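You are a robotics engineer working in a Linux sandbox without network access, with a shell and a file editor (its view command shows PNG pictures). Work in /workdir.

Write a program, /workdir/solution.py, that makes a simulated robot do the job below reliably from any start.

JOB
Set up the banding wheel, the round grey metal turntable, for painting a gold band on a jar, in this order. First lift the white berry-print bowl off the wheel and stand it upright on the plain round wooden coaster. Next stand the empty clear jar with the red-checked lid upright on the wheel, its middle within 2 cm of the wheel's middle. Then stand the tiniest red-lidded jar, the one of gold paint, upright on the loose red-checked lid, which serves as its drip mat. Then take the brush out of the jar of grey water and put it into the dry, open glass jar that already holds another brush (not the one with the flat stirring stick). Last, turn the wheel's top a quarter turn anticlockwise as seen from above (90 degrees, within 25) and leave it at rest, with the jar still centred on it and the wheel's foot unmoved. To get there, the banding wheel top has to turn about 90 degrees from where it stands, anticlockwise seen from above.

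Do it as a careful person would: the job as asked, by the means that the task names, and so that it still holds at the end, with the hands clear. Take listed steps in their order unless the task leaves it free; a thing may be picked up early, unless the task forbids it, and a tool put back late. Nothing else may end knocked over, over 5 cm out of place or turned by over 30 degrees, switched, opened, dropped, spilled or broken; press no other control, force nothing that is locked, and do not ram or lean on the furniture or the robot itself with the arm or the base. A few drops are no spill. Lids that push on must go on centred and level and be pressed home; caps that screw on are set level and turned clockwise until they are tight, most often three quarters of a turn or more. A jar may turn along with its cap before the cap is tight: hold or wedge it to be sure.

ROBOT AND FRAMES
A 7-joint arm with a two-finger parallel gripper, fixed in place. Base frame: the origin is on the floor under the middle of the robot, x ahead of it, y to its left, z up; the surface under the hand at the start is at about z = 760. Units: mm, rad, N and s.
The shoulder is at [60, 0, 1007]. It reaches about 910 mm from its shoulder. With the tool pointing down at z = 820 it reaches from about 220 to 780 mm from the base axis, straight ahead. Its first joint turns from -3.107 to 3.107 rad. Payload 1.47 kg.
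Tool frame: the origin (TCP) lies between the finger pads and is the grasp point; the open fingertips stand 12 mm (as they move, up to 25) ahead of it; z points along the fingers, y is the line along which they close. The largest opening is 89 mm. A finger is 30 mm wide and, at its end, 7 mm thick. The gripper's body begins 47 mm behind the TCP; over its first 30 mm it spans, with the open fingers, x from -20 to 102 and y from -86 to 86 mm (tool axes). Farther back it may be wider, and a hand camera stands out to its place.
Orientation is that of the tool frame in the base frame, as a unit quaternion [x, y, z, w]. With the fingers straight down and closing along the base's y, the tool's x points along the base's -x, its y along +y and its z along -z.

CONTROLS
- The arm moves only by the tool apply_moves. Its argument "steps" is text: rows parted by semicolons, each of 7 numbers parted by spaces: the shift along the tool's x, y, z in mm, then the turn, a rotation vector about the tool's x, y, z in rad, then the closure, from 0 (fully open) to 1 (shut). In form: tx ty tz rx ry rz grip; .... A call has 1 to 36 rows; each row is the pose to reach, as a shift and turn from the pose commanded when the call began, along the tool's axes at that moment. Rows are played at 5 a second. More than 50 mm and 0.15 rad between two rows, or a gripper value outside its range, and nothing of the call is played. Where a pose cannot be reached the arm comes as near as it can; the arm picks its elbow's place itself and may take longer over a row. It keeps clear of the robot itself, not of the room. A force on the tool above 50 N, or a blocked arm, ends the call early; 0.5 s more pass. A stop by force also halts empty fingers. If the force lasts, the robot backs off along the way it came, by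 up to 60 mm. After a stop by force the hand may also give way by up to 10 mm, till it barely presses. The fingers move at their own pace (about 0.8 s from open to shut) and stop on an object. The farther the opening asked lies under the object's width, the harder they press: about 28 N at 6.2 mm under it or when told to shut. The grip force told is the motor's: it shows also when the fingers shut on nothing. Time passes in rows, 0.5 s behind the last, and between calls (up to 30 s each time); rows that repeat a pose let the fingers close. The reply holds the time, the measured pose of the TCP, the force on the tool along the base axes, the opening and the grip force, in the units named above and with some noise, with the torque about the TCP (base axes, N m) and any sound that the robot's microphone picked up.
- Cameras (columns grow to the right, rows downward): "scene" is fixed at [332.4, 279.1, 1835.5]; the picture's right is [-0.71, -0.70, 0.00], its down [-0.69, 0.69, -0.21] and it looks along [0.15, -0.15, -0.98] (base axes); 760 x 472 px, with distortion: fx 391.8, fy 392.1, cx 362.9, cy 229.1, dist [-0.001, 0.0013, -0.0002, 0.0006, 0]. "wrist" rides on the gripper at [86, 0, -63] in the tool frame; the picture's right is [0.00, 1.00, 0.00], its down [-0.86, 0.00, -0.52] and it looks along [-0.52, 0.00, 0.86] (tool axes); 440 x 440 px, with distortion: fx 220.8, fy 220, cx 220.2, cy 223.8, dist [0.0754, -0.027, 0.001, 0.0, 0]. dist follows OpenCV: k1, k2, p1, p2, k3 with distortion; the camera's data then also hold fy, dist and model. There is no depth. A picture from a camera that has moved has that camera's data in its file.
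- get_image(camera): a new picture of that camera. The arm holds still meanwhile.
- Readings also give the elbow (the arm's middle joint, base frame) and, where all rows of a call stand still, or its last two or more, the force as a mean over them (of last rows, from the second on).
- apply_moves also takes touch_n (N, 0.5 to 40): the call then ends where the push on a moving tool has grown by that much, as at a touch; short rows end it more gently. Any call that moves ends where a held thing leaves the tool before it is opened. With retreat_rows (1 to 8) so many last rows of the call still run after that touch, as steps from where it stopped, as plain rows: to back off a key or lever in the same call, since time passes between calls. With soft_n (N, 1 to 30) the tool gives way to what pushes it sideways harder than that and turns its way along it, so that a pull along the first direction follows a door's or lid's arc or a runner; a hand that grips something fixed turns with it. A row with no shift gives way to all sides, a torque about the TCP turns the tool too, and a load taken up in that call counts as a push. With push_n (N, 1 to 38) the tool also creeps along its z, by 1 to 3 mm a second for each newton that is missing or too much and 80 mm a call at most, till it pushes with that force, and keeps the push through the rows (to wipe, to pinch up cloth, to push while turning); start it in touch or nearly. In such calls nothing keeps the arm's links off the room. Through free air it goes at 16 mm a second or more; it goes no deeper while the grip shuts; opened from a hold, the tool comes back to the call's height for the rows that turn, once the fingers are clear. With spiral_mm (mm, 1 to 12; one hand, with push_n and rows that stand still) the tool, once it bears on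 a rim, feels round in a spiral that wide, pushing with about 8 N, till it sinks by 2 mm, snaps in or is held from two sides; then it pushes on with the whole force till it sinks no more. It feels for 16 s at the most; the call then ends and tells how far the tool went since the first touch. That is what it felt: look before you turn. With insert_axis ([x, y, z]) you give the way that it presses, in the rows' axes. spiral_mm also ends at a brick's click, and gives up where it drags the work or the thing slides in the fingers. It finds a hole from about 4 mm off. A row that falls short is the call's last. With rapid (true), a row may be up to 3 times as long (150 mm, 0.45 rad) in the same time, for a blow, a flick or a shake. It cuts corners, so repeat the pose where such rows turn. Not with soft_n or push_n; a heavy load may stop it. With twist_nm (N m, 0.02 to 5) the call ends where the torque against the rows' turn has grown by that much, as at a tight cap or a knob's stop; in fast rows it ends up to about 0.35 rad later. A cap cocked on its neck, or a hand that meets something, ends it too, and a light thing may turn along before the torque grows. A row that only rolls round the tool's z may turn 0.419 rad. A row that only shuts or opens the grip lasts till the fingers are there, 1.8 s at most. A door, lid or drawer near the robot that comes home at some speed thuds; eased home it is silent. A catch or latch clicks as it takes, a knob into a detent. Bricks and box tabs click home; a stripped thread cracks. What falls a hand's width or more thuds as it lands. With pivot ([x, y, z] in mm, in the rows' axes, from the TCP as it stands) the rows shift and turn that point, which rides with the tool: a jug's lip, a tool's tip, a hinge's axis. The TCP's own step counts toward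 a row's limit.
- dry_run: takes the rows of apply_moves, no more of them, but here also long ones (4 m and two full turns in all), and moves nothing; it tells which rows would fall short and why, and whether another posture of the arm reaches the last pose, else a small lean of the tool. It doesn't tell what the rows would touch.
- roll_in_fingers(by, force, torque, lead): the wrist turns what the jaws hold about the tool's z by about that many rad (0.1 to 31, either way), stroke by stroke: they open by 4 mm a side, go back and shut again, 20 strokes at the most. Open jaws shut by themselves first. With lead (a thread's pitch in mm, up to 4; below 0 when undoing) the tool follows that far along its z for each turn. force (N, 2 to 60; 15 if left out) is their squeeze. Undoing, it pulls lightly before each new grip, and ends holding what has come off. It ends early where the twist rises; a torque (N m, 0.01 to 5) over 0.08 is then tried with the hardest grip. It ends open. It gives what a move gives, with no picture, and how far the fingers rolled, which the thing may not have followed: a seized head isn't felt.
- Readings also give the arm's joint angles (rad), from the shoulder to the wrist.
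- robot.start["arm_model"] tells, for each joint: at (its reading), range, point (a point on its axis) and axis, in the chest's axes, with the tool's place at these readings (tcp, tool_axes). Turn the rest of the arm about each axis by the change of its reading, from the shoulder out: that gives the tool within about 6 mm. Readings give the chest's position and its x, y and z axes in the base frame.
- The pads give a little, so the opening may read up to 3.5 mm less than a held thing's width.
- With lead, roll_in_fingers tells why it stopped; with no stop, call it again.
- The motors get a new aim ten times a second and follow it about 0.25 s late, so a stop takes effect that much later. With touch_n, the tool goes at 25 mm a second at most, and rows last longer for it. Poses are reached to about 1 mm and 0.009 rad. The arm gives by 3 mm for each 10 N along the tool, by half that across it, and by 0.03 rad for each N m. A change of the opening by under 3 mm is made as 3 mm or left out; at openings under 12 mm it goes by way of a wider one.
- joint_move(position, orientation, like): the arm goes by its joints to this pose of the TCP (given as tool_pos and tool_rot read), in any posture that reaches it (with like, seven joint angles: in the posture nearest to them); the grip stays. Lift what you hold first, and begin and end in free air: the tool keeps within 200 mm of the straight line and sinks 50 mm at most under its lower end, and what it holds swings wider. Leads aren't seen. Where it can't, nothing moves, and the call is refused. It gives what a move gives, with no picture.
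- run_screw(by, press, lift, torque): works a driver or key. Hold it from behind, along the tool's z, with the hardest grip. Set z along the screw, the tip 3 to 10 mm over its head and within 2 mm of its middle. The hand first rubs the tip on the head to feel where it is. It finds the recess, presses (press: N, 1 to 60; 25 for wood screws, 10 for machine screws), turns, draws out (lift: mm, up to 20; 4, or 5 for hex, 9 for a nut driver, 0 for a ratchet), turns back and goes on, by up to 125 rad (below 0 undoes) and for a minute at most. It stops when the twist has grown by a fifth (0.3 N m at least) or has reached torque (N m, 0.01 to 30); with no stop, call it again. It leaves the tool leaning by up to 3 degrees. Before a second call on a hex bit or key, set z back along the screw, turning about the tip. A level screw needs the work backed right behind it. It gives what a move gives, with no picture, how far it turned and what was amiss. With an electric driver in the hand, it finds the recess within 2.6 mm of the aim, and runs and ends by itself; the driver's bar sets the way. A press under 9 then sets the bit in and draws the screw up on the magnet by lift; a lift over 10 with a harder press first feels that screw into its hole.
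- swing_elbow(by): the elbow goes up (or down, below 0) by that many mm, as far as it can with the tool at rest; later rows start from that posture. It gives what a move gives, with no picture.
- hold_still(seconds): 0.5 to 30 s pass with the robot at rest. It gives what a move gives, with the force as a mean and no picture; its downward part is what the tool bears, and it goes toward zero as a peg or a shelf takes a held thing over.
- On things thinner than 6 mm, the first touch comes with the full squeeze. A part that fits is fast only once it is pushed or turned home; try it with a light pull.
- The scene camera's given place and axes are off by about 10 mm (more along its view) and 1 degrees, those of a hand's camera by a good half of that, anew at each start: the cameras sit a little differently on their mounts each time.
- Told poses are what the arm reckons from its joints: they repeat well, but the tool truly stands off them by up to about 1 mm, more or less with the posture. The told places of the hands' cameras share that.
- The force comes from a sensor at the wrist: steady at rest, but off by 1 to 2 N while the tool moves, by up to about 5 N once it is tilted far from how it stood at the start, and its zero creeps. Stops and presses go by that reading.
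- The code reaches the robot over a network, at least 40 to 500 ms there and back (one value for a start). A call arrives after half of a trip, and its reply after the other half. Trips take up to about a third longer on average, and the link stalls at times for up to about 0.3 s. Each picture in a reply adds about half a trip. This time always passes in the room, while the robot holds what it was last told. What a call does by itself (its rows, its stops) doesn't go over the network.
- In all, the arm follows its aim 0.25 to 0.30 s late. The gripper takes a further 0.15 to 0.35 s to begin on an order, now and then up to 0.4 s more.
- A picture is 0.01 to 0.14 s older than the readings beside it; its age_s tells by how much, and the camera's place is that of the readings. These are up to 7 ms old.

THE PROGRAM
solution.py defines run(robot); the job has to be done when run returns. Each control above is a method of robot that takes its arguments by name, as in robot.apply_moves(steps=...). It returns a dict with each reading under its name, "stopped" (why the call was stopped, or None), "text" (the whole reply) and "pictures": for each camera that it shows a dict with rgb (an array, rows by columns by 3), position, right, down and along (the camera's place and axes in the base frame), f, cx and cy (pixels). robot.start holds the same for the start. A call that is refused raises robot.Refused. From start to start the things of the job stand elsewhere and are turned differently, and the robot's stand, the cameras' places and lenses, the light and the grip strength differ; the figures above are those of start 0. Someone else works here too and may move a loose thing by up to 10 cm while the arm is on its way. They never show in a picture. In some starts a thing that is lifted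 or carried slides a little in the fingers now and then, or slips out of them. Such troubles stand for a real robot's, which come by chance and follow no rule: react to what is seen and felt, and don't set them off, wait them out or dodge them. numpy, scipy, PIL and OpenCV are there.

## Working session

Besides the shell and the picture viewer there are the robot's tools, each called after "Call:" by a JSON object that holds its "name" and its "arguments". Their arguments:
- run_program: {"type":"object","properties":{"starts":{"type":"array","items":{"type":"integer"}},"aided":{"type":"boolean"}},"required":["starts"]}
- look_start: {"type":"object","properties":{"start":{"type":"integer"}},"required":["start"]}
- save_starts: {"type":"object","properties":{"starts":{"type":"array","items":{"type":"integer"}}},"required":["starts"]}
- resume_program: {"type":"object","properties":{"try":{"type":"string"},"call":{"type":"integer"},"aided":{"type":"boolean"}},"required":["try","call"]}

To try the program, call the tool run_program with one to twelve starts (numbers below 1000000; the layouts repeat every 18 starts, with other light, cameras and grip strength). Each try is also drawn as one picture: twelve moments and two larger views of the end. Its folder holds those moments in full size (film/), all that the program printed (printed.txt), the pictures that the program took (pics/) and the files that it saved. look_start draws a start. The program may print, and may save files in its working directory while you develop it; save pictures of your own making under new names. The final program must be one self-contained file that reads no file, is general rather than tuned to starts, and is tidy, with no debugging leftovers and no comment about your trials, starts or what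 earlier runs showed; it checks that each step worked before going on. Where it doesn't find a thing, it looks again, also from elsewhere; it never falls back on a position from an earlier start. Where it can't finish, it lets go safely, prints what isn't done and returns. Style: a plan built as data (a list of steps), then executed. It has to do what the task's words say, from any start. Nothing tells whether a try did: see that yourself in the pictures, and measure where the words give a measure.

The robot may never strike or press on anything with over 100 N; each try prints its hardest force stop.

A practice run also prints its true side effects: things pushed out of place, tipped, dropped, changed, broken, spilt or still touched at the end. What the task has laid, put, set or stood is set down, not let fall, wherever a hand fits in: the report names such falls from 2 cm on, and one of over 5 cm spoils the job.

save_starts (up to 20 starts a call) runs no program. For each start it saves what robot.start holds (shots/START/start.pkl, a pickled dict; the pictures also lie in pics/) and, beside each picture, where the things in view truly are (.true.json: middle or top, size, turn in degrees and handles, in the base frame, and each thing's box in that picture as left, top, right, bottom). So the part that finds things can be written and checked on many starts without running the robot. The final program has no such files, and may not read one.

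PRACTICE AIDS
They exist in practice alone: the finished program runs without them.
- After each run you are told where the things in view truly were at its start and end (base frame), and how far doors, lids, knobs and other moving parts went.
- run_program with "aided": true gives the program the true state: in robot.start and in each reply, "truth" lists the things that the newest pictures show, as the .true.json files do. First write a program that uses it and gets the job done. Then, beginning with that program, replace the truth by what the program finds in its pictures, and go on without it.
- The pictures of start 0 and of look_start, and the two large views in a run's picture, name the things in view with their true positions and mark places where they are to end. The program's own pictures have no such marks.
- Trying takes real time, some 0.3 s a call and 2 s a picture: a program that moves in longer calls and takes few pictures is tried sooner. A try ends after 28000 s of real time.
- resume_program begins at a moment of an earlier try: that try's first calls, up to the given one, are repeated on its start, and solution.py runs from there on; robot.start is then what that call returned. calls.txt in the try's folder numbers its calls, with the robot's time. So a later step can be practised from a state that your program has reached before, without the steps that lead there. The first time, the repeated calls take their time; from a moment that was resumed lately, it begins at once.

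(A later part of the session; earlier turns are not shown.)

View /workdir/pics/m0.png

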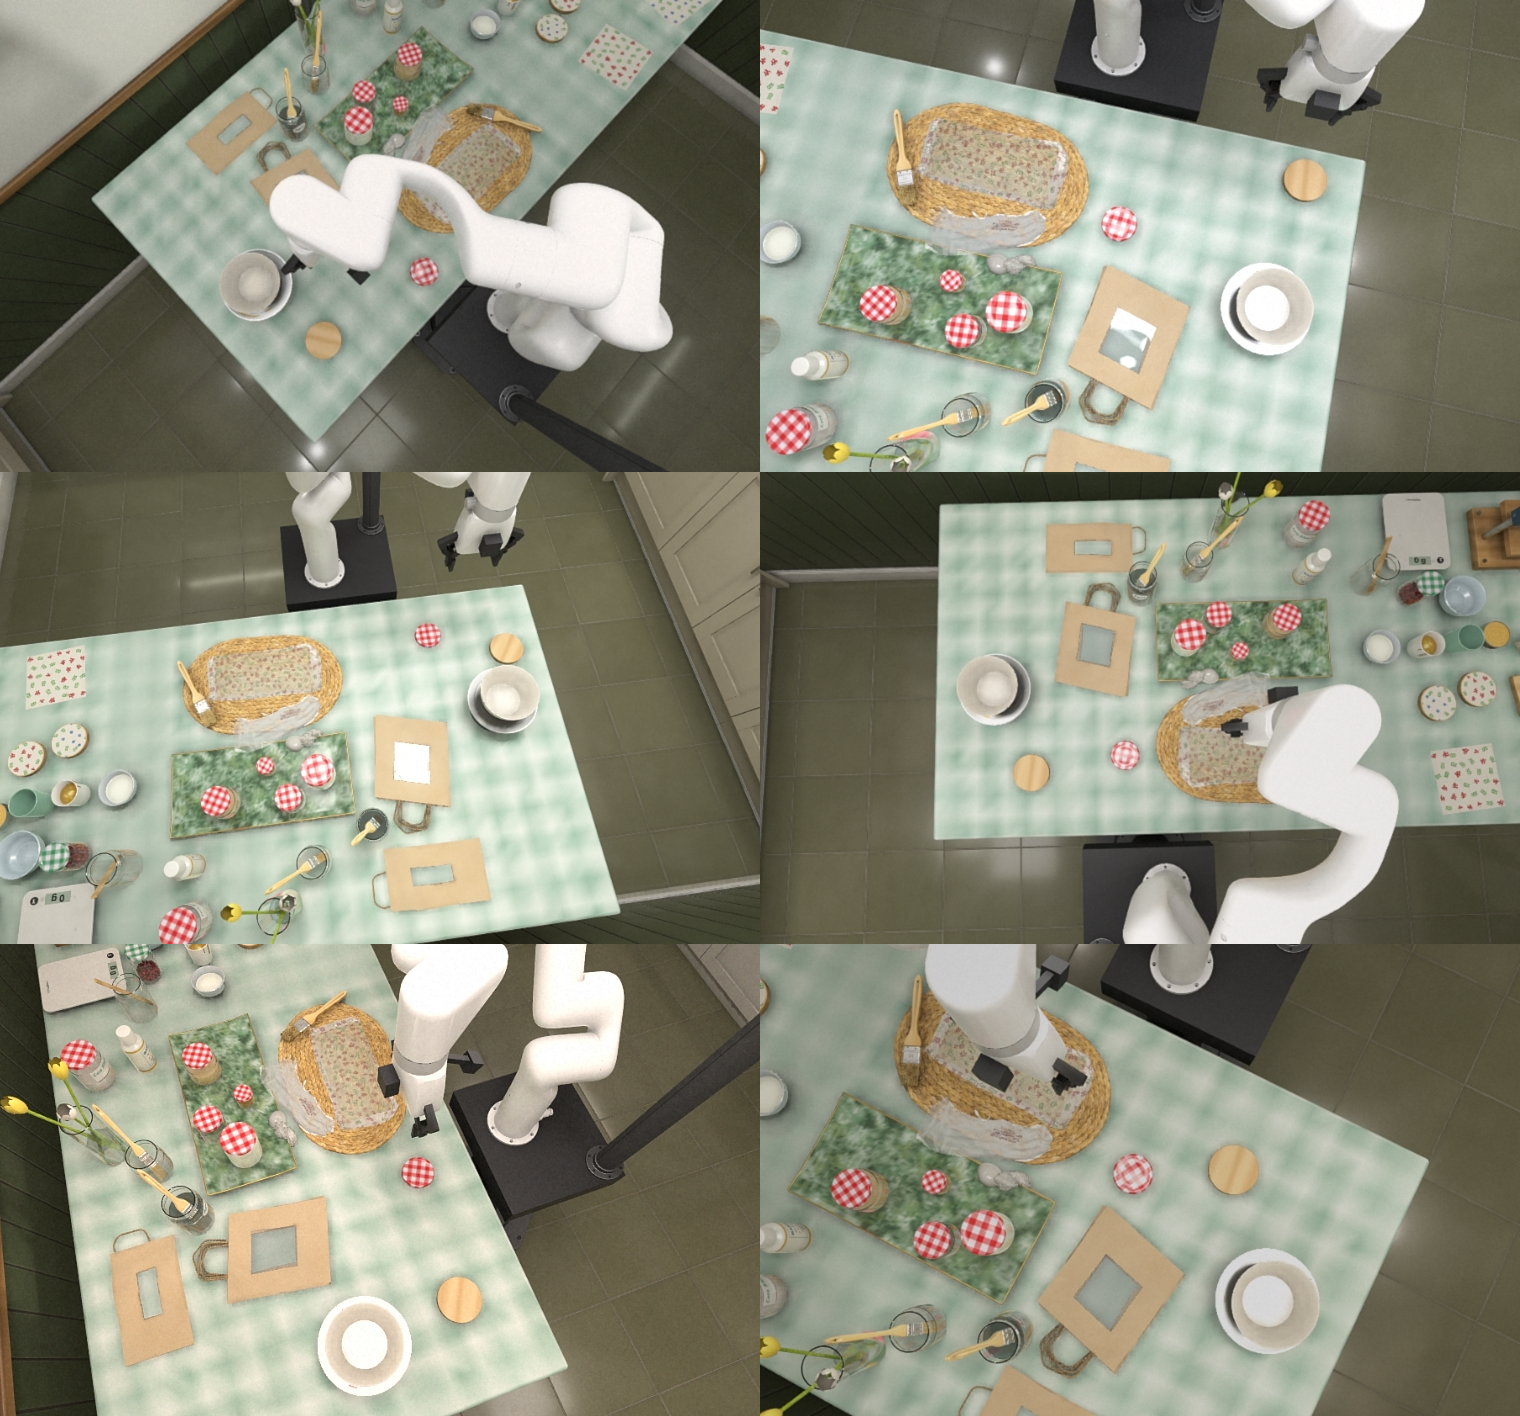

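View /workdir/pics/m1.png

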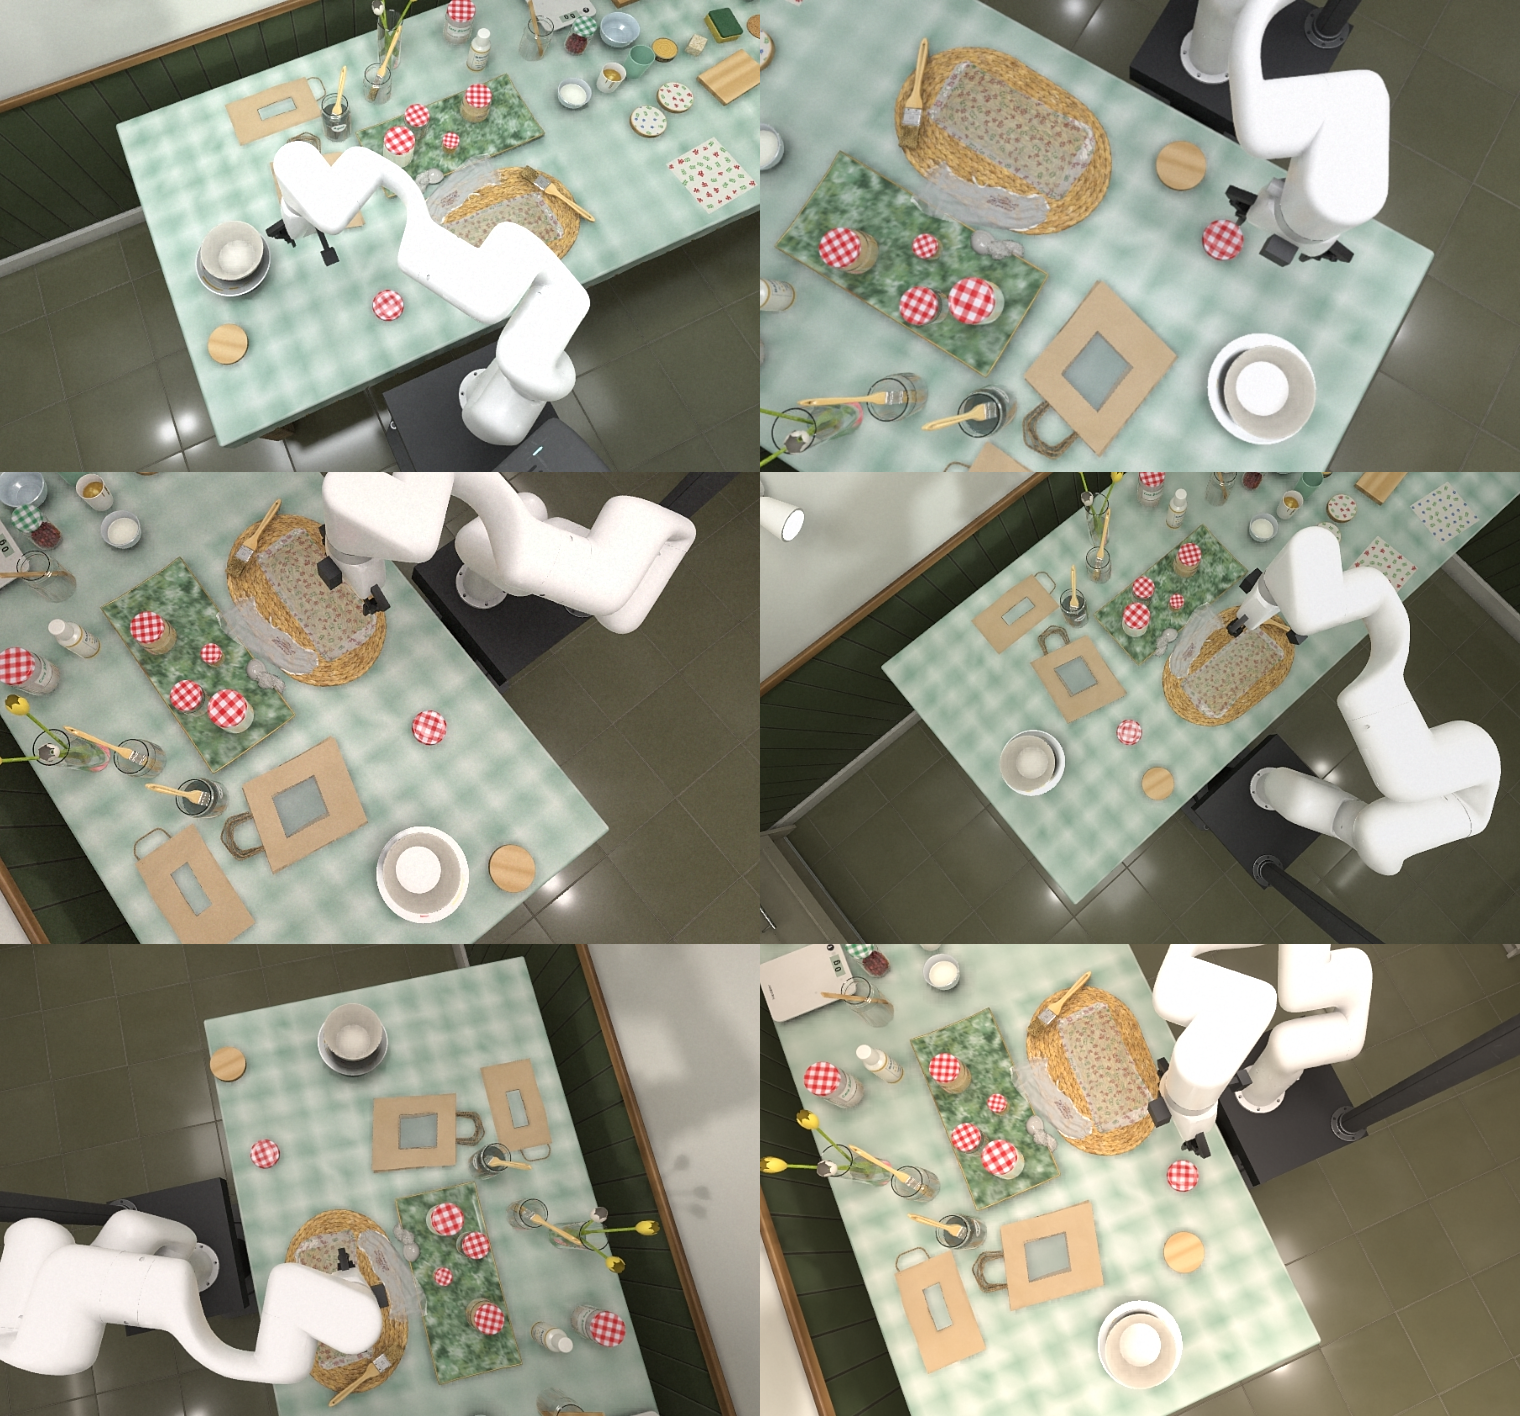

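View /workdir/pics/m2.png

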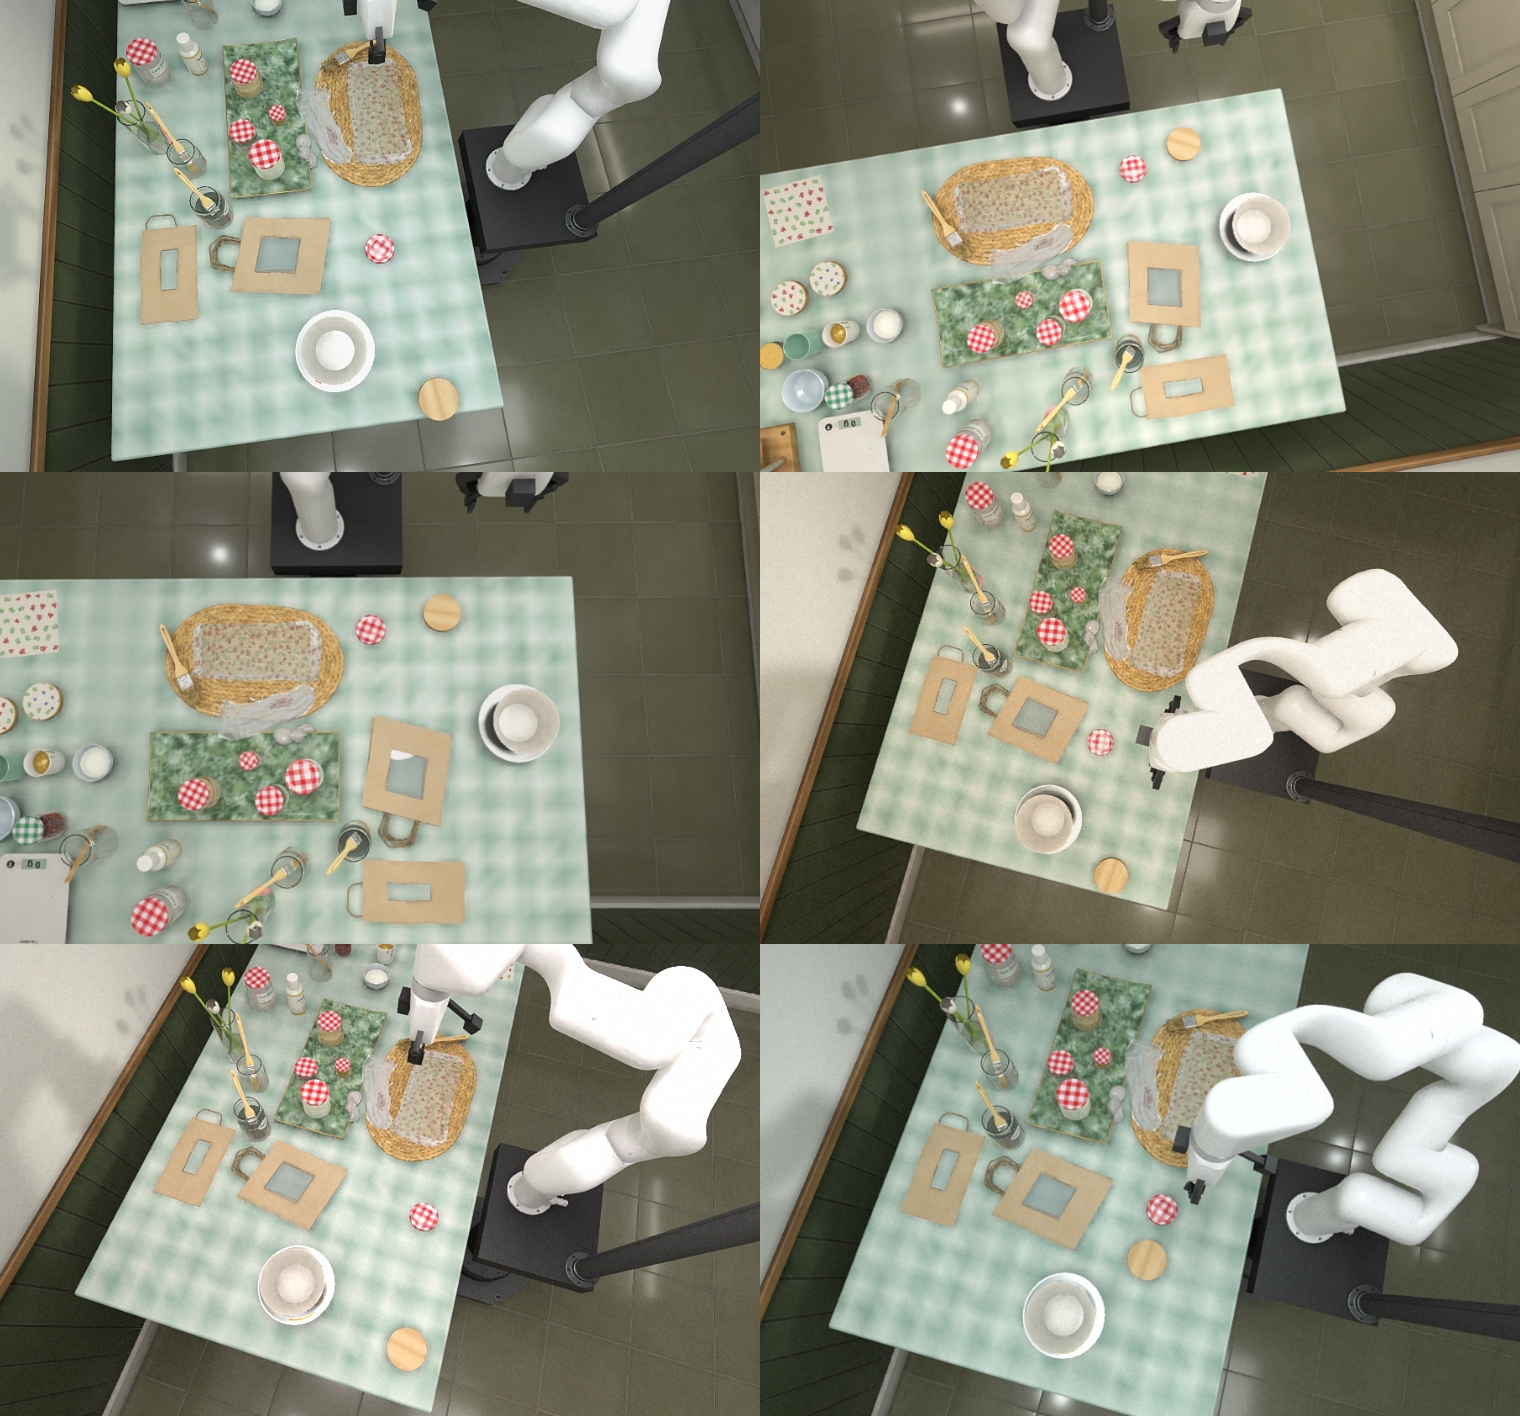

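```bash
mkdir -p /workdir/dev && cd /workdir/dev && cat > kin.py <<'E'
import numpy as np, pickle
from scipy.spatial.transform import Rotation as Rot
from scipy.optimize import least_squares
class Arm:
    def __init__(s,start):
        m=start['arm_model']; s.at=np.array(m['at']); s.rng=np.array(m['range']); s.pt=np.array(m['point']); s.ax=np.array(m['axis'])
        s.ax/=np.linalg.norm(s.ax,axis=1)[:,None]
        s.tcp=np.array(m['tcp']); s.R0=np.array(m['tool_axes']).T
        s.C=np.array(start['chest axes']).T; s.c=np.array(start['chest position'])
    def fk(s,q,links=False):
        R=np.eye(3); t=np.zeros(3); P=[]; A=[]
        for i in range(7):
            P.append(R@s.pt[i]+t); A.append(R@s.ax[i])
            r=Rot.from_rotvec(s.ax[i]*(q[i]-s.at[i])).as_matrix()
            t=R@(s.pt[i]-r@s.pt[i])+t; R=R@r
        p=s.C@(R@s.tcp+t)+s.c; Rt=s.C@R@s.R0
        if links: return p,Rt,np.array(P)@s.C.T+s.c,np.array(A)@s.C.T
        return p,Rt
    def ik(s,p,R,q0):
        def f(q):
            a,b=s.fk(q)
            return np.r_[a-p,200*Rot.from_matrix(b@R.T).as_rotvec(),0.3*(q-q0)]
        r=least_squares(f,np.clip(q0,s.rng[:,0]+.01,s.rng[:,1]-.01),bounds=(s.rng[:,0],s.rng[:,1]))
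        return r.x,np.linalg.norm(r.fun[:6])
def tool(az,tilt,roll=0):
    "tool z leans from straight down by tilt towards azimuth az"
    R=Rot.from_euler('z',az)*Rot.from_euler('y',-tilt)*Rot.from_quat([0,1,0,0])*Rot.from_euler('z',roll)
    return R.as_matrix()
if __name__=='__main__':
    d=pickle.load(open('../shots/0/start.pkl','rb')); a=Arm(d)
    np.set_printoptions(precision=2,suppress=True,linewidth=150)
    print(a.fk(np.zeros(7),True))
    for k in (3,5,8):
        e=pickle.load(open(f'../shots/{k}/start.pkl','rb'))
        print(a.fk(e['joint angles'])[0],e['tool_pos'])
    for p in ([756,-199,830],[756,-199,900],[756,-199,950],[880,-54,950],[880,-54,1080],[908,-155,950],[908,-155,1080],[580,470,880],[580,470,1000],[640,520,830],[355,559,830]):
        p=np.array(p,float); az=np.arctan2(p[1],p[0]-60); out=[]
        for tl in range(0,100,10):
            q,e=a.ik(p,tool(az,np.radians(tl)),np.array([az,.3,0,1.5,0,1.2,3.0]))
            out.append((tl,round(e),round(q[3],1)))
        print(p,[(a_,b_,float(c_)) for a_,b_,c_ in out])
E
python3 kin.py
```

```text
(array([ -41.03,   -0.08, 1889.31]), array([[-1., -0.,  0.],
       [ 0., -1., -0.],
       [ 0., -0.,  1.]]), array([[  59.9 ,   -0.01, 1007.  ],
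       [  59.9 ,   -0.01, 1007.  ],
       [  59.91,    0.02, 1299.98],
       [ 112.37,    0.02, 1300.04],
       [  34.93,    0.01, 1642.51],
       [  34.93,    0.01, 1642.51],
       [ -41.05,   -0.01, 1739.51]]), array([[ 0.,  0.,  1.],
       [ 0.,  1.,  0.],
       [-0., -0.,  1.],
       [ 0.,  1.,  0.],
       [ 0.,  0.,  1.],
       [ 0.,  1.,  0.],
       [ 0., -0.,  1.]]))
[ 456.59 -135.56 1150.66] [456.9, -135.4, 1150.5]
[ 460.29  -51.9  1164.38] [460.5, -51.9, 1164.1]
[ 397.1   -51.79 1078.25] [397.1, -51.9, 1078.1]
[ 756. -199.  830.] [(0, 2, 0.4), (10, 0, 1.1), (20, 0, 1.4), (30, 0, 1.6), (40, 0, 1.7), (50, 0, 1.8), (60, 0, 1.8), (70, 0, 1.8), (80, 0, 1.7), (90, 0, 1.6)]
[ 756. -199.  900.] [(0, 9, 0.4), (10, 0, 1.0), (20, 0, 1.4), (30, 0, 1.6), (40, 0, 1.7), (50, 0, 1.9), (60, 0, 1.9), (70, 0, 1.9), (80, 0, 1.8), (90, 0, 1.7)]
[ 756. -199.  950.] [(0, 16, 0.4), (10, 0, 0.9), (20, 0, 1.3), (30, 0, 1.5), (40, 0, 1.7), (50, 0, 1.8), (60, 0, 1.9), (70, 0, 1.9), (80, 0, 1.9), (90, 0, 1.8)]
[880. -54. 950.] [(0, 75, 0.4), (10, 49, 0.4), (20, 22, 0.4), (30, 0, 0.6), (40, 0, 1.1), (50, 0, 1.3), (60, 0, 1.4), (70, 0, 1.4), (80, 0, 1.4), (90, 0, 1.3)]
[ 880.  -54. 1080.] [(0, 101, 0.4), (10, 74, 0.4), (20, 47, 0.4), (30, 21, 0.4), (40, 0, 0.7), (50, 0, 1.1), (60, 0, 1.3), (70, 0, 1.4), (80, 0, 1.4), (90, 0, 1.4)]
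[ 908. -155.  950.] [(0, 101, 0.4), (10, 75, 0.4), (20, 49, 0.4), (30, 25, 0.4), (40, 2, 0.4), (50, 0, 0.9), (60, 0, 1.1), (70, 0, 1.1), (80, 0, 1.1), (90, 0, 0.9)]
[ 908. -155. 1080.] [(0, 124, 0.4), (10, 98, 0.4), (20, 72, 0.4), (30, 47, 0.4), (40, 22, 0.4), (50, 0, 0.5), (60, 0, 1.0), (70, 0, 1.1), (80, 0, 1.1), (90, 0, 1.0)]
[580. 470. 880.] [(0, 0, 0.8), (10, 0, 1.2), (20, 0, 1.5), (30, 0, 1.7), (40, 0, 1.9), (50, 0, 2.0), (60, 0, 2.0), (70, 0, 2.0), (80, 0, 1.9), (90, 0, 1.8)]
[ 580.  470. 1000.] [(0, 13, 0.4), (10, 0, 0.9), (20, 0, 1.3), (30, 0, 1.6), (40, 0, 1.8), (50, 0, 1.9), (60, 0, 2.0), (70, 0, 2.0), (80, 0, 2.0), (90, 0, 2.0)]
[640. 520. 830.] [(0, 36, 0.4), (10, 10, 0.4), (20, 0, 1.0), (30, 0, 1.3), (40, 0, 1.4), (50, 0, 1.5), (60, 0, 1.6), (70, 0, 1.5), (80, 0, 1.4), (90, 0, 1.3)]
[355. 559. 830.] [(0, 0, 1.5), (10, 0, 1.7), (20, 0, 1.9), (30, 0, 2.0), (40, 0, 2.2), (50, 0, 2.2), (60, 0, 2.2), (70, 0, 2.2), (80, 0, 2.1), (90, 0, 2.0)]
```

```bash
cd /workdir && cat > dev/base.py <<'E'
import numpy as np, pickle, cv2
from scipy.spatial.transform import Rotation as Rot
np.set_printoptions(precision=2,suppress=True,linewidth=150)
def tool(az,tilt,roll=0):
    return (Rot.from_euler('z',az)*Rot.from_euler('y',-tilt)*Rot.from_quat([1,0,0,0])*Rot.from_euler('z',roll)).as_matrix()
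D=np.radians
class H:
    def __init__(s,robot):
        s.r=robot; s.last=robot.start; s.grip=0.; s.n=0
    @property
    def p(s): return np.array(s.last['tool_pos'],float)
    @property
    def R(s): return Rot.from_quat(s.last['tool_rot']).as_matrix()
    def go(s,p,R=None,grip=None,step=45,hold=0,**kw):
        if grip is not None: s.grip=grip
        R=s.R if R is None else R
        d=s.R.T@(np.array(p)-s.p); rv=Rot.from_matrix(s.R.T@R).as_rotvec()
        n=int(max(1,np.ceil(np.linalg.norm(d)/step),np.ceil(np.linalg.norm(rv)/.14)))
        rows=[np.r_[d*k/n,rv*k/n,s.grip] for k in range(1,n+1)]
        rows+=rows[-1:]*hold
        s.last=s.r.apply_moves(steps='; '.join(' '.join(f'{v:.4f}' for v in r) for r in rows),**kw)
        l=s.last
        print('go',np.array(p),'->',s.p,'angerr',round(np.degrees(Rot.from_matrix(s.R.T@R).magnitude()),1),'F',l['wrist_force'],'T',l['wrist_torque'],'w',l['width'],l['gripper_force'],'q',l['joint angles'],l['stopped'],list(l.get('pictures',{})))
        return l
    def jm(s,p,R,like=None):
        kw={} if like is None else dict(like=[float(v) for v in like])
        s.last=s.r.joint_move(position=[float(v) for v in p],orientation=[float(v) for v in Rot.from_matrix(R).as_quat()],**kw)
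        print('jm',s.last['text'])
    def pic(s,cam='wrist',name=None):
        l=s.r.get_image(camera=cam); s.n+=1
        d=dict(l['pictures'][cam]); d['truth']=l.get('truth'); d['tool_pos']=s.last['tool_pos']; d['tool_rot']=s.last['tool_rot']
        pickle.dump(d,open(f'v{s.n:02d}_{name or cam}.pkl','wb'))
        return l
E
cat dev/base.py - > solution.py <<'E'
def run(robot):
    h=H(robot)
    print(robot.start.keys())
    h.jm([480,100,1100],tool(0.2,D(31)),like=[0.2,-.2,0,1.3,0,1.0,0])
    l=h.pic('scene'); print(l.keys(), l['text'])
    h.pic()
    l=h.go([450,330,1000],tool(0.7,D(31))); print(l['text']); h.pic()
    h.go([450,330,900],tool(0.7,D(70))); h.pic()
    h.go([450,330,1000],tool(0.7,D(31)))
    h.go([650,-130,1000],tool(-0.2,D(31))); h.pic()
    h.go([600,-150,880],tool(-0.2,D(70))); h.pic()
    h.go([740,-30,1080],tool(-0.05,D(60))); h.pic()
    h.go([760,-30,960],tool(-0.05,D(90))); h.pic()
    h.go([760,80,960],tool(-0.5,D(90))); h.pic(); h.pic('scene')
    h.go([760,-150,960],tool(0.4,D(90))); h.pic()
E
```

```text
(no output)
```

Call:
{"name": "run_program", "arguments": {"starts": [0], "aided": true}}

```text
start 0: the program ran to its end; ended at 27 s after 21 calls; force stops 0; side effects: none; picture: runs/002_start0/film.png
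truly, at the start (base frame, mm): finished berry bowl middle [580.0, 420.0, 860.0], turned -90.0 degrees; plain coaster middle [363.0, 404.0, 767.0], turned 34.0 degrees; empty jar middle [756.0, -149.0, 806.0], turned -90.0 degrees; banding wheel top [580.0, 420.0, 830.0], turned -90.0 degrees; small paint jar middle [666.0, -207.0, 791.0], turned -90.0 degrees; spare lid middle [296.0, 90.0, 765.0], turned -108.0 degrees; 25 mm flat brush middle [855.0, 29.0, 869.0], turned -53.0 degrees; brush jar middle [908.0, -105.0, 805.0], turned -73.0 degrees; banding wheel top middle [580.0, 420.0, 823.0], turned to 0.0 degrees (shut 0.0, open 360.0); banding wheel middle [580.0, 420.0, 785.0], turned -90.0 degrees; flat paper bag middle [715.0, 172.0, 766.0], turned -90.0 degrees; flat paper bag middle [718.0, 166.0, 762.0], turned -90.0 degrees
truly, at the end (base frame, mm): finished berry bowl middle [580.0, 420.0, 860.0], turned -90.0 degrees; plain coaster middle [363.0, 404.0, 767.0], turned 34.0 degrees; empty jar middle [756.0, -149.0, 806.0], turned -90.0 degrees; banding wheel top [580.0, 420.0, 830.0], turned -90.0 degrees; small paint jar middle [666.0, -207.0, 791.0], turned -90.0 degrees; spare lid middle [296.0, 90.0, 765.0], turned -108.0 degrees; 25 mm flat brush middle [855.0, 29.0, 869.0], turned -53.0 degrees; brush jar middle [908.0, -105.0, 805.0], turned -73.0 degrees; banding wheel top middle [580.0, 420.0, 823.0], turned to 0.0 degrees (shut 0.0, open 360.0); empty jar lid middle [756.0, -149.0, 840.0], turned -90.0 degrees; glue jar lid middle [702.0, -73.0, 851.0], turned -90.0 degrees; small paint jar lid middle [666.0, -207.0, 811.0], turned -90.0 degrees; glue jar middle [702.0, -73.0, 811.0], turned -90.0 degrees; 20 mm flat brush middle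 [922.0, -133.0, 860.0], turned -63.0 degrees; beeswax jar lid middle [741.0, -321.0, 844.0], turned -77.0 degrees; tulip middle [981.0, -165.0, 907.0], turned -91.0 degrees
truly, parts that move: banding wheel top turns from 0 (shut) to 360 (open) degrees: 0 at the start, 0 to 0 on the way, 0 at the end
 'joint angles', 'elbow', 'chest position', 'chest axes', 'truth', 'pictures', 'arm_model'])
jm t: 4.4
tool_pos: [479.6, 100.3, 1099.9]
tool_rot: [0.959, 0.097, 0.266, -0.028]
wrist_force: [-0.4, 0.3, 0.0]
wrist_torque: [-0.03, -0.04, -0.04]
width: 88.8
gripper_force: 0.1
joint angles: [1.157, -0.766, -0.674, 2.337, -0.74, 0.993, 0.585]
elbow: [20.0, -172.1, 1246.0]
chest position: [-0.1, -0.0, 1007.0]
chest axes: [[1.0, 0.0, 0.0], [0.0, 1.0, 0.0], [0.0, 0.0, 1.0]]
dict_keys(['stopped', 'text', 'taken', 'truth', 'pictures']) taken
go [ 450  330 1000] -> [451.  329.5 999.6] angerr 0.4 F [0.3, 0.2, 0.6] T [-0.05, 0.05, -0.02] w 88.8 0.1 q [1.66, -0.325, -0.935, 2.347, -0.555, 0.499, 0.405] None []
t: 6.5
tool_pos: [451.0, 329.5, 999.6]
tool_rot: [0.906, 0.33, 0.251, -0.088]
wrist_force: [0.3, 0.2, 0.6]
wrist_torque: [-0.05, 0.05, -0.02]
width: 88.8
gripper_force: 0.1
joint angles: [1.66, -0.325, -0.935, 2.347, -0.555, 0.499, 0.405]
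elbow: [107.9, -60.1, 1294.9]
joints allow a turn about the tool's z of: [2.967, -3.84]
chest position: [-0.0, -0.0, 1007.0]
chest axes: [[1.0, 0.0, -0.0001], [0.0, 1.0, 0.0], [0.0001, 0.0, 1.0]]
go [450 330 900] -> [450.1 330.3 900.1] angerr 0.3 F [-0.3, -0.3, 0.0] T [-0.01, -0.02, -0.05] w 88.8 0.1 q [0.354, 0.445, 0.38, 2.697, 0.061, -1.197, -0.169] None []
go [ 450  330 1000] -> [ 449.3  330.  1000. ] angerr 0.5 F [0.0, 0.0, 0.1] T [0.03, -0.01, 0.0] w 88.8 0.0 q [1.246, -0.236, -0.541, 2.381, -0.262, 0.426, 0.188] None []
go [ 650 -130 1000] -> [ 650.7 -130.3 1000.9] angerr 0.2 F [0.1, -0.3, -0.2] T [0.04, 0.01, 0.01] w 88.8 0.0 q [0.801, 0.209, -1.059, 2.023, 0.393, 0.497, -0.295] None []
go [ 600 -150  880] -> [ 599.  -150.3  880.3] angerr 0.3 F [-0.2, -0.5, 0.1] T [0.01, 0.03, 0.04] w 88.8 0.0 q [-0.714, 0.593, 0.421, 2.517, -0.072, -1.119, -0.243] None []
go [ 740  -30 1080] -> [ 739.8  -33.3 1079.3] angerr 0.2 F [0.0, -0.1, -0.4] T [0.0, -0.04, -0.01] w 88.8 0.0 q [0.124, 0.211, -0.091, 1.983, 0.595, -0.117, -0.531] None []
go [760 -30 960] -> [760.  -26.9 962.2] angerr 0.2 F [0.0, -0.2, -0.2] T [-0.06, 0.0, -0.03] w 88.8 0.0 q [-0.449, 0.902, 0.56, 1.93, -0.028, -1.171, -0.422] None []
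go [760  80 960] -> [759.9  80.4 959. ] angerr 0.1 F [0.0, -0.1, -0.1] T [-0.07, 0.05, -0.03] w 88.8 0.1 q [0.082, 1.141, 0.585, 1.361, 0.714, -1.426, -0.848] None []
go [ 760 -150  960] -> [ 760.6 -149.8  959.7] angerr 0.4 F [-0.4, 0.1, 0.1] T [-0.05, 0.01, -0.09] w 88.8 0.0 q [-0.871, 1.147, 0.543, 1.396, -1.354, -0.887, 0.447] None []
```

```bash
cd /workdir; ls runs/002_start0 runs/002_start0/*/; cat runs/002_start0/calls.txt | head -30; cat > dev/mont.py <<'E'
import sys,cv2,numpy as np
def mont(files,out,cols=3,sc=1.0):
    ims=[cv2.imread(f) if isinstance(f,str) else f for f in files]
    ims=[cv2.resize(i,None,fx=sc,fy=sc,interpolation=cv2.INTER_CUBIC) for i in ims]
    h=max(i.shape[0] for i in ims); w=max(i.shape[1] for i in ims)
    rows=-(-len(ims)//cols); M=np.zeros((rows*h,cols*w,3),np.uint8)
    for k,i in enumerate(ims): M[k//cols*h:k//cols*h+i.shape[0],k%cols*w:k%cols*w+i.shape[1]]=i
    cv2.imwrite(out,M)
if __name__=='__main__':
    mont(sys.argv[4:],sys.argv[1],int(sys.argv[2]),float(sys.argv[3]))
E
python3 dev/mont.py pics/a.png 3 1.3 $(ls runs/002_start0/pics/*wrist.png | tail -9)
```

```text
runs/002_start0:
calls.txt
film
film.png
pics
printed.txt
solution.py
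v01_scene.pkl
v02_wrist.pkl
v03_wrist.pkl
v04_wrist.pkl
v05_wrist.pkl
v06_wrist.pkl
v07_wrist.pkl
v08_wrist.pkl
v09_wrist.pkl
v10_scene.pkl
v11_wrist.pkl

runs/002_start0/film/:
00_0s.png
01_4s.png
02_4s.png
03_11s.png
04_11s.png
05_17s.png
06_17s.png
07_23s.png
08_23s.png
09_25s.png
10_25s.png
11_27s.png

runs/002_start0/pics/:
000_scene.json
000_scene.png
000_wrist.json
000_wrist.png
002_scene.json
002_scene.png
003_wrist.json
003_wrist.png
005_wrist.json
005_wrist.png
007_wrist.json
007_wrist.png
011_wrist.json
011_wrist.png
014_wrist.json
014_wrist.png
016_wrist.json
016_wrist.png
019_wrist.json
019_wrist.png
021_wrist.json
021_wrist.png
022_scene.json
022_scene.png
024_wrist.json
024_wrist.png
1 4.4 s joint_move
2 4.5 s get_image
3 4.6 s get_image
4 6.5 s apply_moves
5 6.6 s get_image
6 9.1 s apply_moves
7 9.2 s get_image
8 11.2 s apply_moves
9 14.2 s apply_moves
10 14.3 s get_image
11 17.4 s apply_moves
12 17.5 s get_image
13 20.4 s apply_moves
14 20.5 s get_image
15 23.1 s apply_moves
16 23.2 s get_image
17 24.8 s apply_moves
18 24.9 s get_image
19 25.1 s get_image
20 27.1 s apply_moves
21 27.2 s get_image
```

View /workdir/pics/a.png

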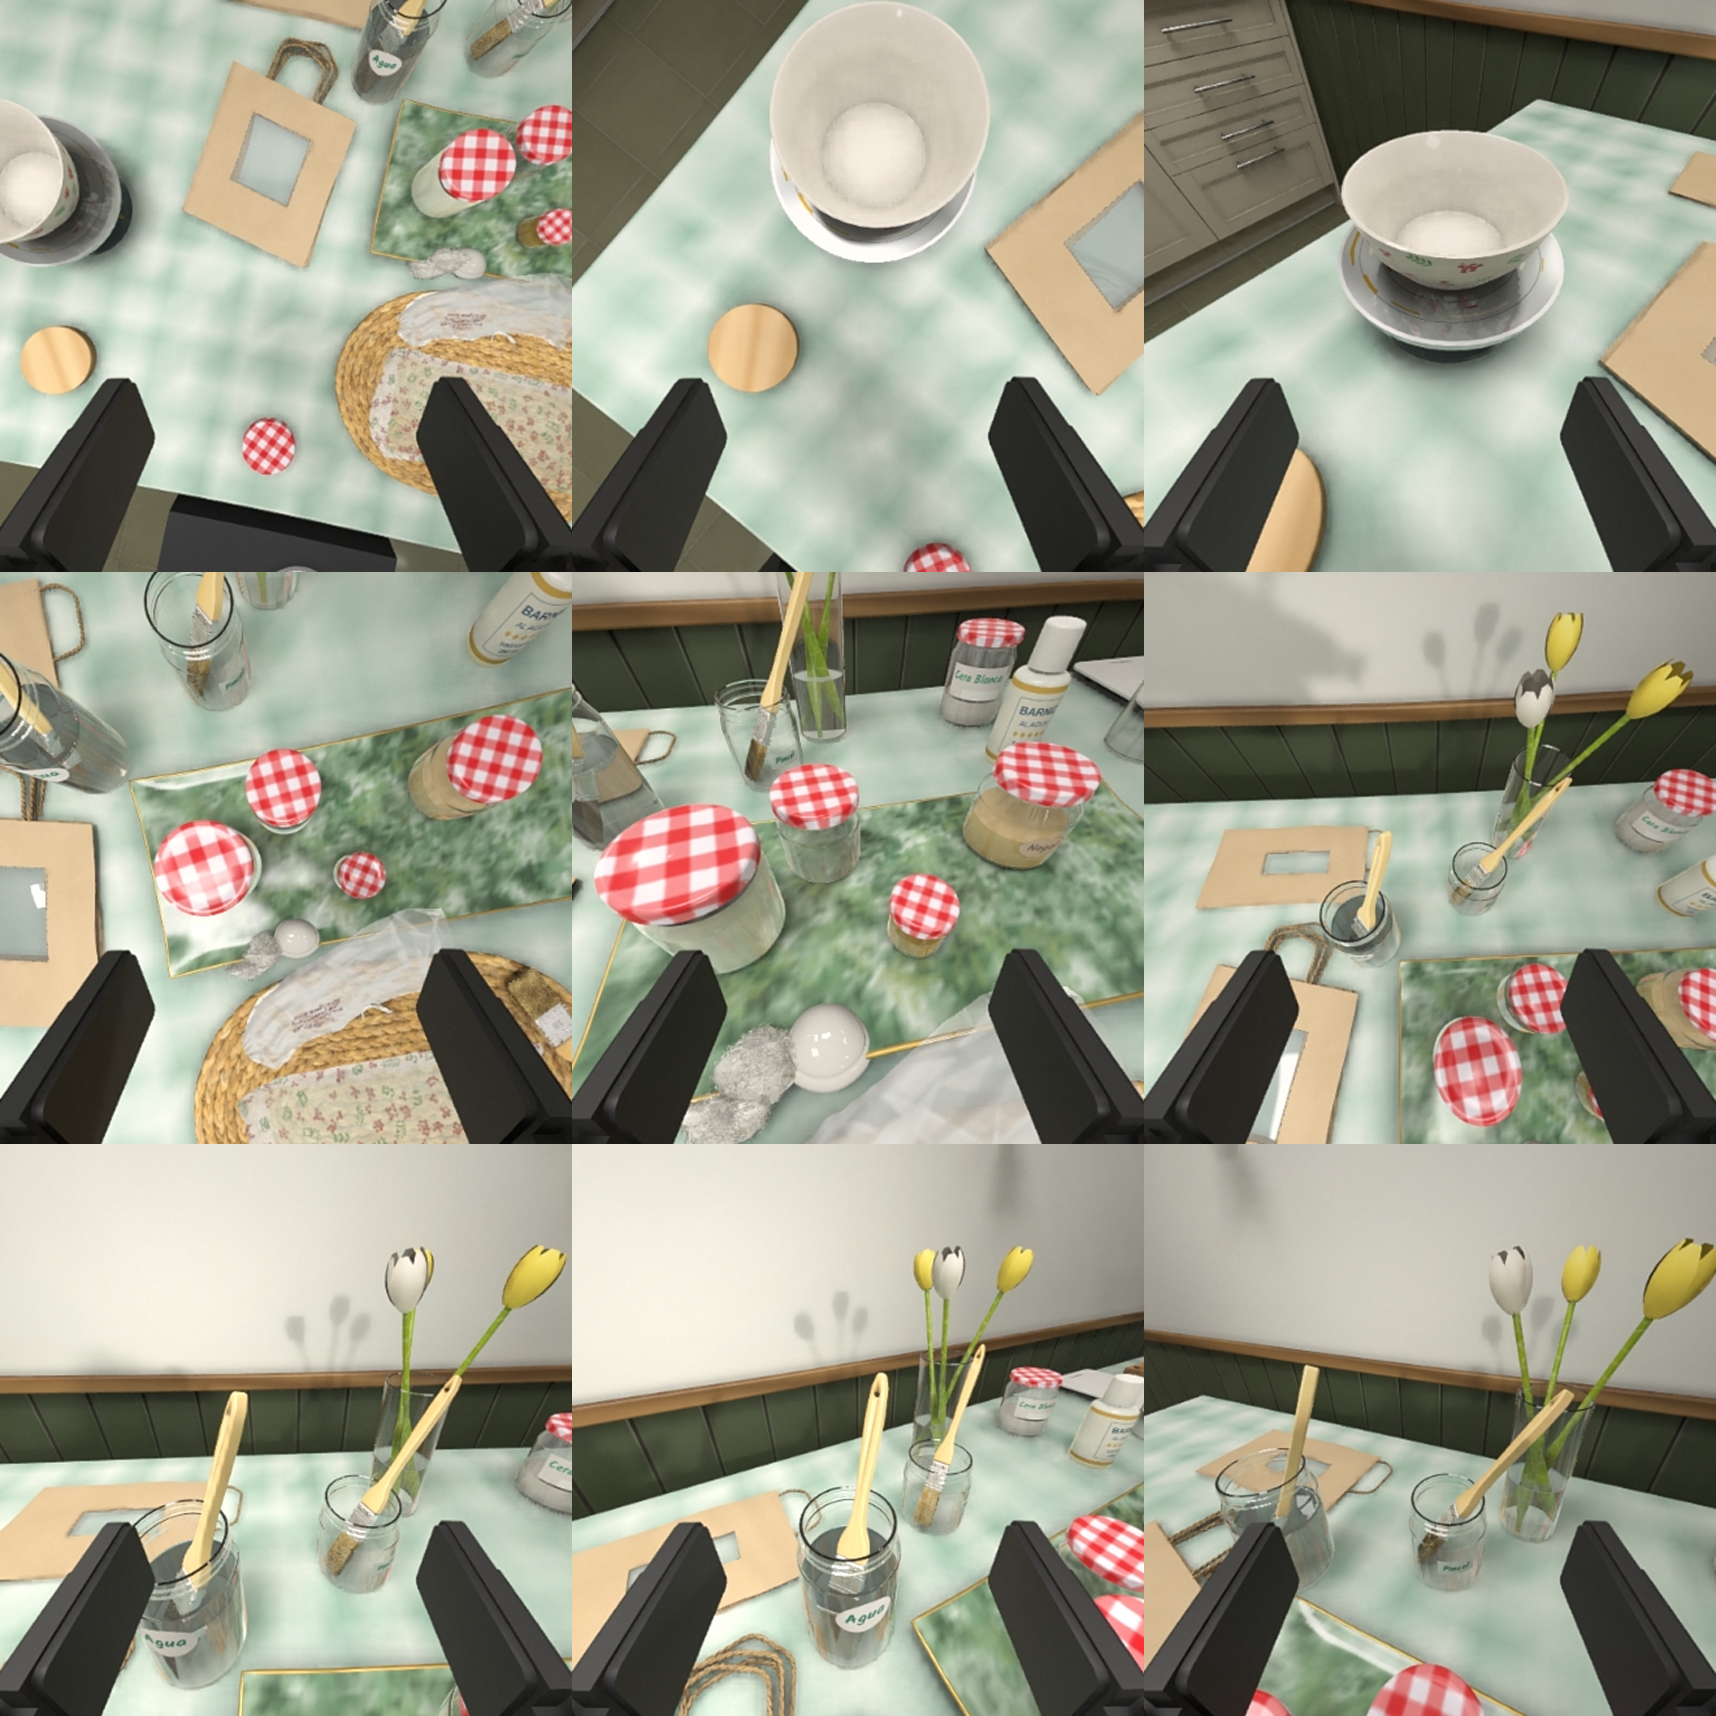

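```bash
cd /workdir; python3 - <<'E'
import pickle,glob
T={}
for f in sorted(glob.glob('runs/002_start0/v*.pkl')):
    d=pickle.load(open(f,'rb'))
    tr=d['truth']
    if f.endswith('01_scene.pkl'): print(type(tr), str(tr)[:300])
    for t in (tr if isinstance(tr,list) else tr['things']):
        t=dict(t); t.pop('box',0); T[(t['name'],str(t.get('centre')))]=t
for t in T.values(): print(list(t.values()))
E
python3 - <<'E'
import cv2,numpy as np
a=cv2.imread('/workdir/runs/002_start0/pics/022_scene.png')[0:300,150:560]
b=cv2.imread('/workdir/runs/002_start0/film/09_25s.png'); print(b.shape)
cv2.imwrite('/workdir/pics/a.png',cv2.resize(a,None,fx=2,fy=2,interpolation=cv2.INTER_CUBIC))
E
```

```text
<class 'list'> [{'name': 'finished berry bowl', 'centre': [580.0, 420.0, 860.0], 'size': [144.0, 140.0, 61.0], 'yaw': -90.0, 'tilt': 0, 'foot_top_z': [829.0, 890.0]}, {'name': 'plain coaster', 'centre': [363.0, 404.0, 767.0], 'size': [95.0, 95.0, 14.0], 'yaw': 34.0, 'tilt': 0, 'foot_top_z': [760.0, 774.0]}, {'name
['finished berry bowl', [580.0, 420.0, 860.0], [144.0, 140.0, 61.0], -90.0, 0, [829.0, 890.0]]
['plain coaster', [363.0, 404.0, 767.0], [95.0, 95.0, 14.0], 34.0, 0, [760.0, 774.0]]
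['empty jar', [756.0, -149.0, 806.0], [66.0, 66.0, 74.0], -90.0, 0, [769.0, 843.0]]
['banding wheel', [580.0, 420.0, 830.0], [124.0, 124.0], -90.0]
['small paint jar', [666.0, -207.0, 791.0], [41.0, 41.0, 45.0], -90.0, 0, [769.0, 814.0]]
['spare lid', [296.0, 90.0, 765.0], [76.0, 76.0, 10.0], -108.0, 0, [760.0, 770.0]]
['25 mm flat brush', [855.0, 29.0, 869.0], [222.0, 25.0, 12.0], -53.0, 68, [764.0, 975.0]]
['brush jar', [908.0, -105.0, 805.0], [77.0, 77.0, 90.0], -73.0, 0, [760.0, 850.0]]
['banding wheel top', [580.0, 420.0, 823.0], [[492.0, 420.0, 824.0]], 'turns', [0.0, 0.0, 1.0], [580.0, 420.0, 811.0], 0.0, [0.0, 360.0]]
['glue jar lid', [702.0, -73.0, 851.0], [78.0, 78.0, 10.0], -90.0, 0, [845.0, 856.0]]
['cotton wad', [589.0, -76.0, 774.0], [[596.0, -55.0, 777.0], [584.0, -61.0, 766.0], [582.0, -97.0, 769.0], [592.0, -99.0, 778.0]], 790.0]
['cotton wad', [606.0, -98.0, 786.0], [[623.0, -94.0, 779.0], [605.0, -75.0, 784.0], [591.0, -104.0, 778.0], [611.0, -113.0, 794.0]], 811.0]
['flat paper bag', [715.0, 172.0, 766.0], [218.0, 314.0, 5.0], -90.0, 0, [764.0, 769.0]]
['flat paper bag', [718.0, 166.0, 762.0], [206.0, 315.0, 5.0], -90.0, 0, [759.0, 765.0]]
['glue jar', [702.0, -73.0, 811.0], [79.0, 79.0, 84.0], -90.0, 0, [769.0, 854.0]]
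['cotton pad', [613.0, -133.0, 778.0], [[630.0, -128.0, 772.0], [609.0, -111.0, 772.0], [592.0, -135.0, 775.0], [611.0, -156.0, 771.0]], 784.0]
['banding wheel', [580.0, 420.0, 785.0], [140.0, 140.0, 50.0], -90.0, 0, [760.0, 810.0]]
['empty jar lid', [756.0, -149.0, 840.0], [64.0, 64.0, 10.0], -90.0, 0, [835.0, 845.0]]
['small paint jar lid', [666.0, -207.0, 811.0], [44.0, 44.0, 10.0], -90.0, 0, [806.0, 816.0]]
['crumpled plastic film', [548.0, -173.0, 777.0], [[611.0, -292.0, 770.0], [535.0, -64.0, 770.0], [492.0, -58.0, 768.0], [520.0, -282.0, 769.0]], 785.0, [[492.0, -58.0, 768.0], [514.0, -279.0, 770.0], [611.0, -292.0, 770.0], [564.0, -102.0, 768.0]], 0.97]
['tulip', [981.0, -165.0, 907.0], [26.0, 25.0, 290.0], -91.0, 18, [764.0, 1050.0]]
['rinse water jar', [845.0, 43.0, 823.0], [77.0, 77.0, 126.0], -65.0, 0, [760.0, 886.0]]
['20 mm flat brush', [922.0, -133.0, 860.0], [222.0, 20.0, 12.0], -63.0, 57, [763.0, 956.0]]
['tulip', [989.0, -198.0, 907.0], [26.0, 25.0, 290.0], -88.0, 18, [763.0, 1050.0]]
['beeswax jar lid', [741.0, -321.0, 844.0], [69.0, 69.0, 10.0], -77.0, 0, [838.0, 849.0]]
(400, 640, 3)
```

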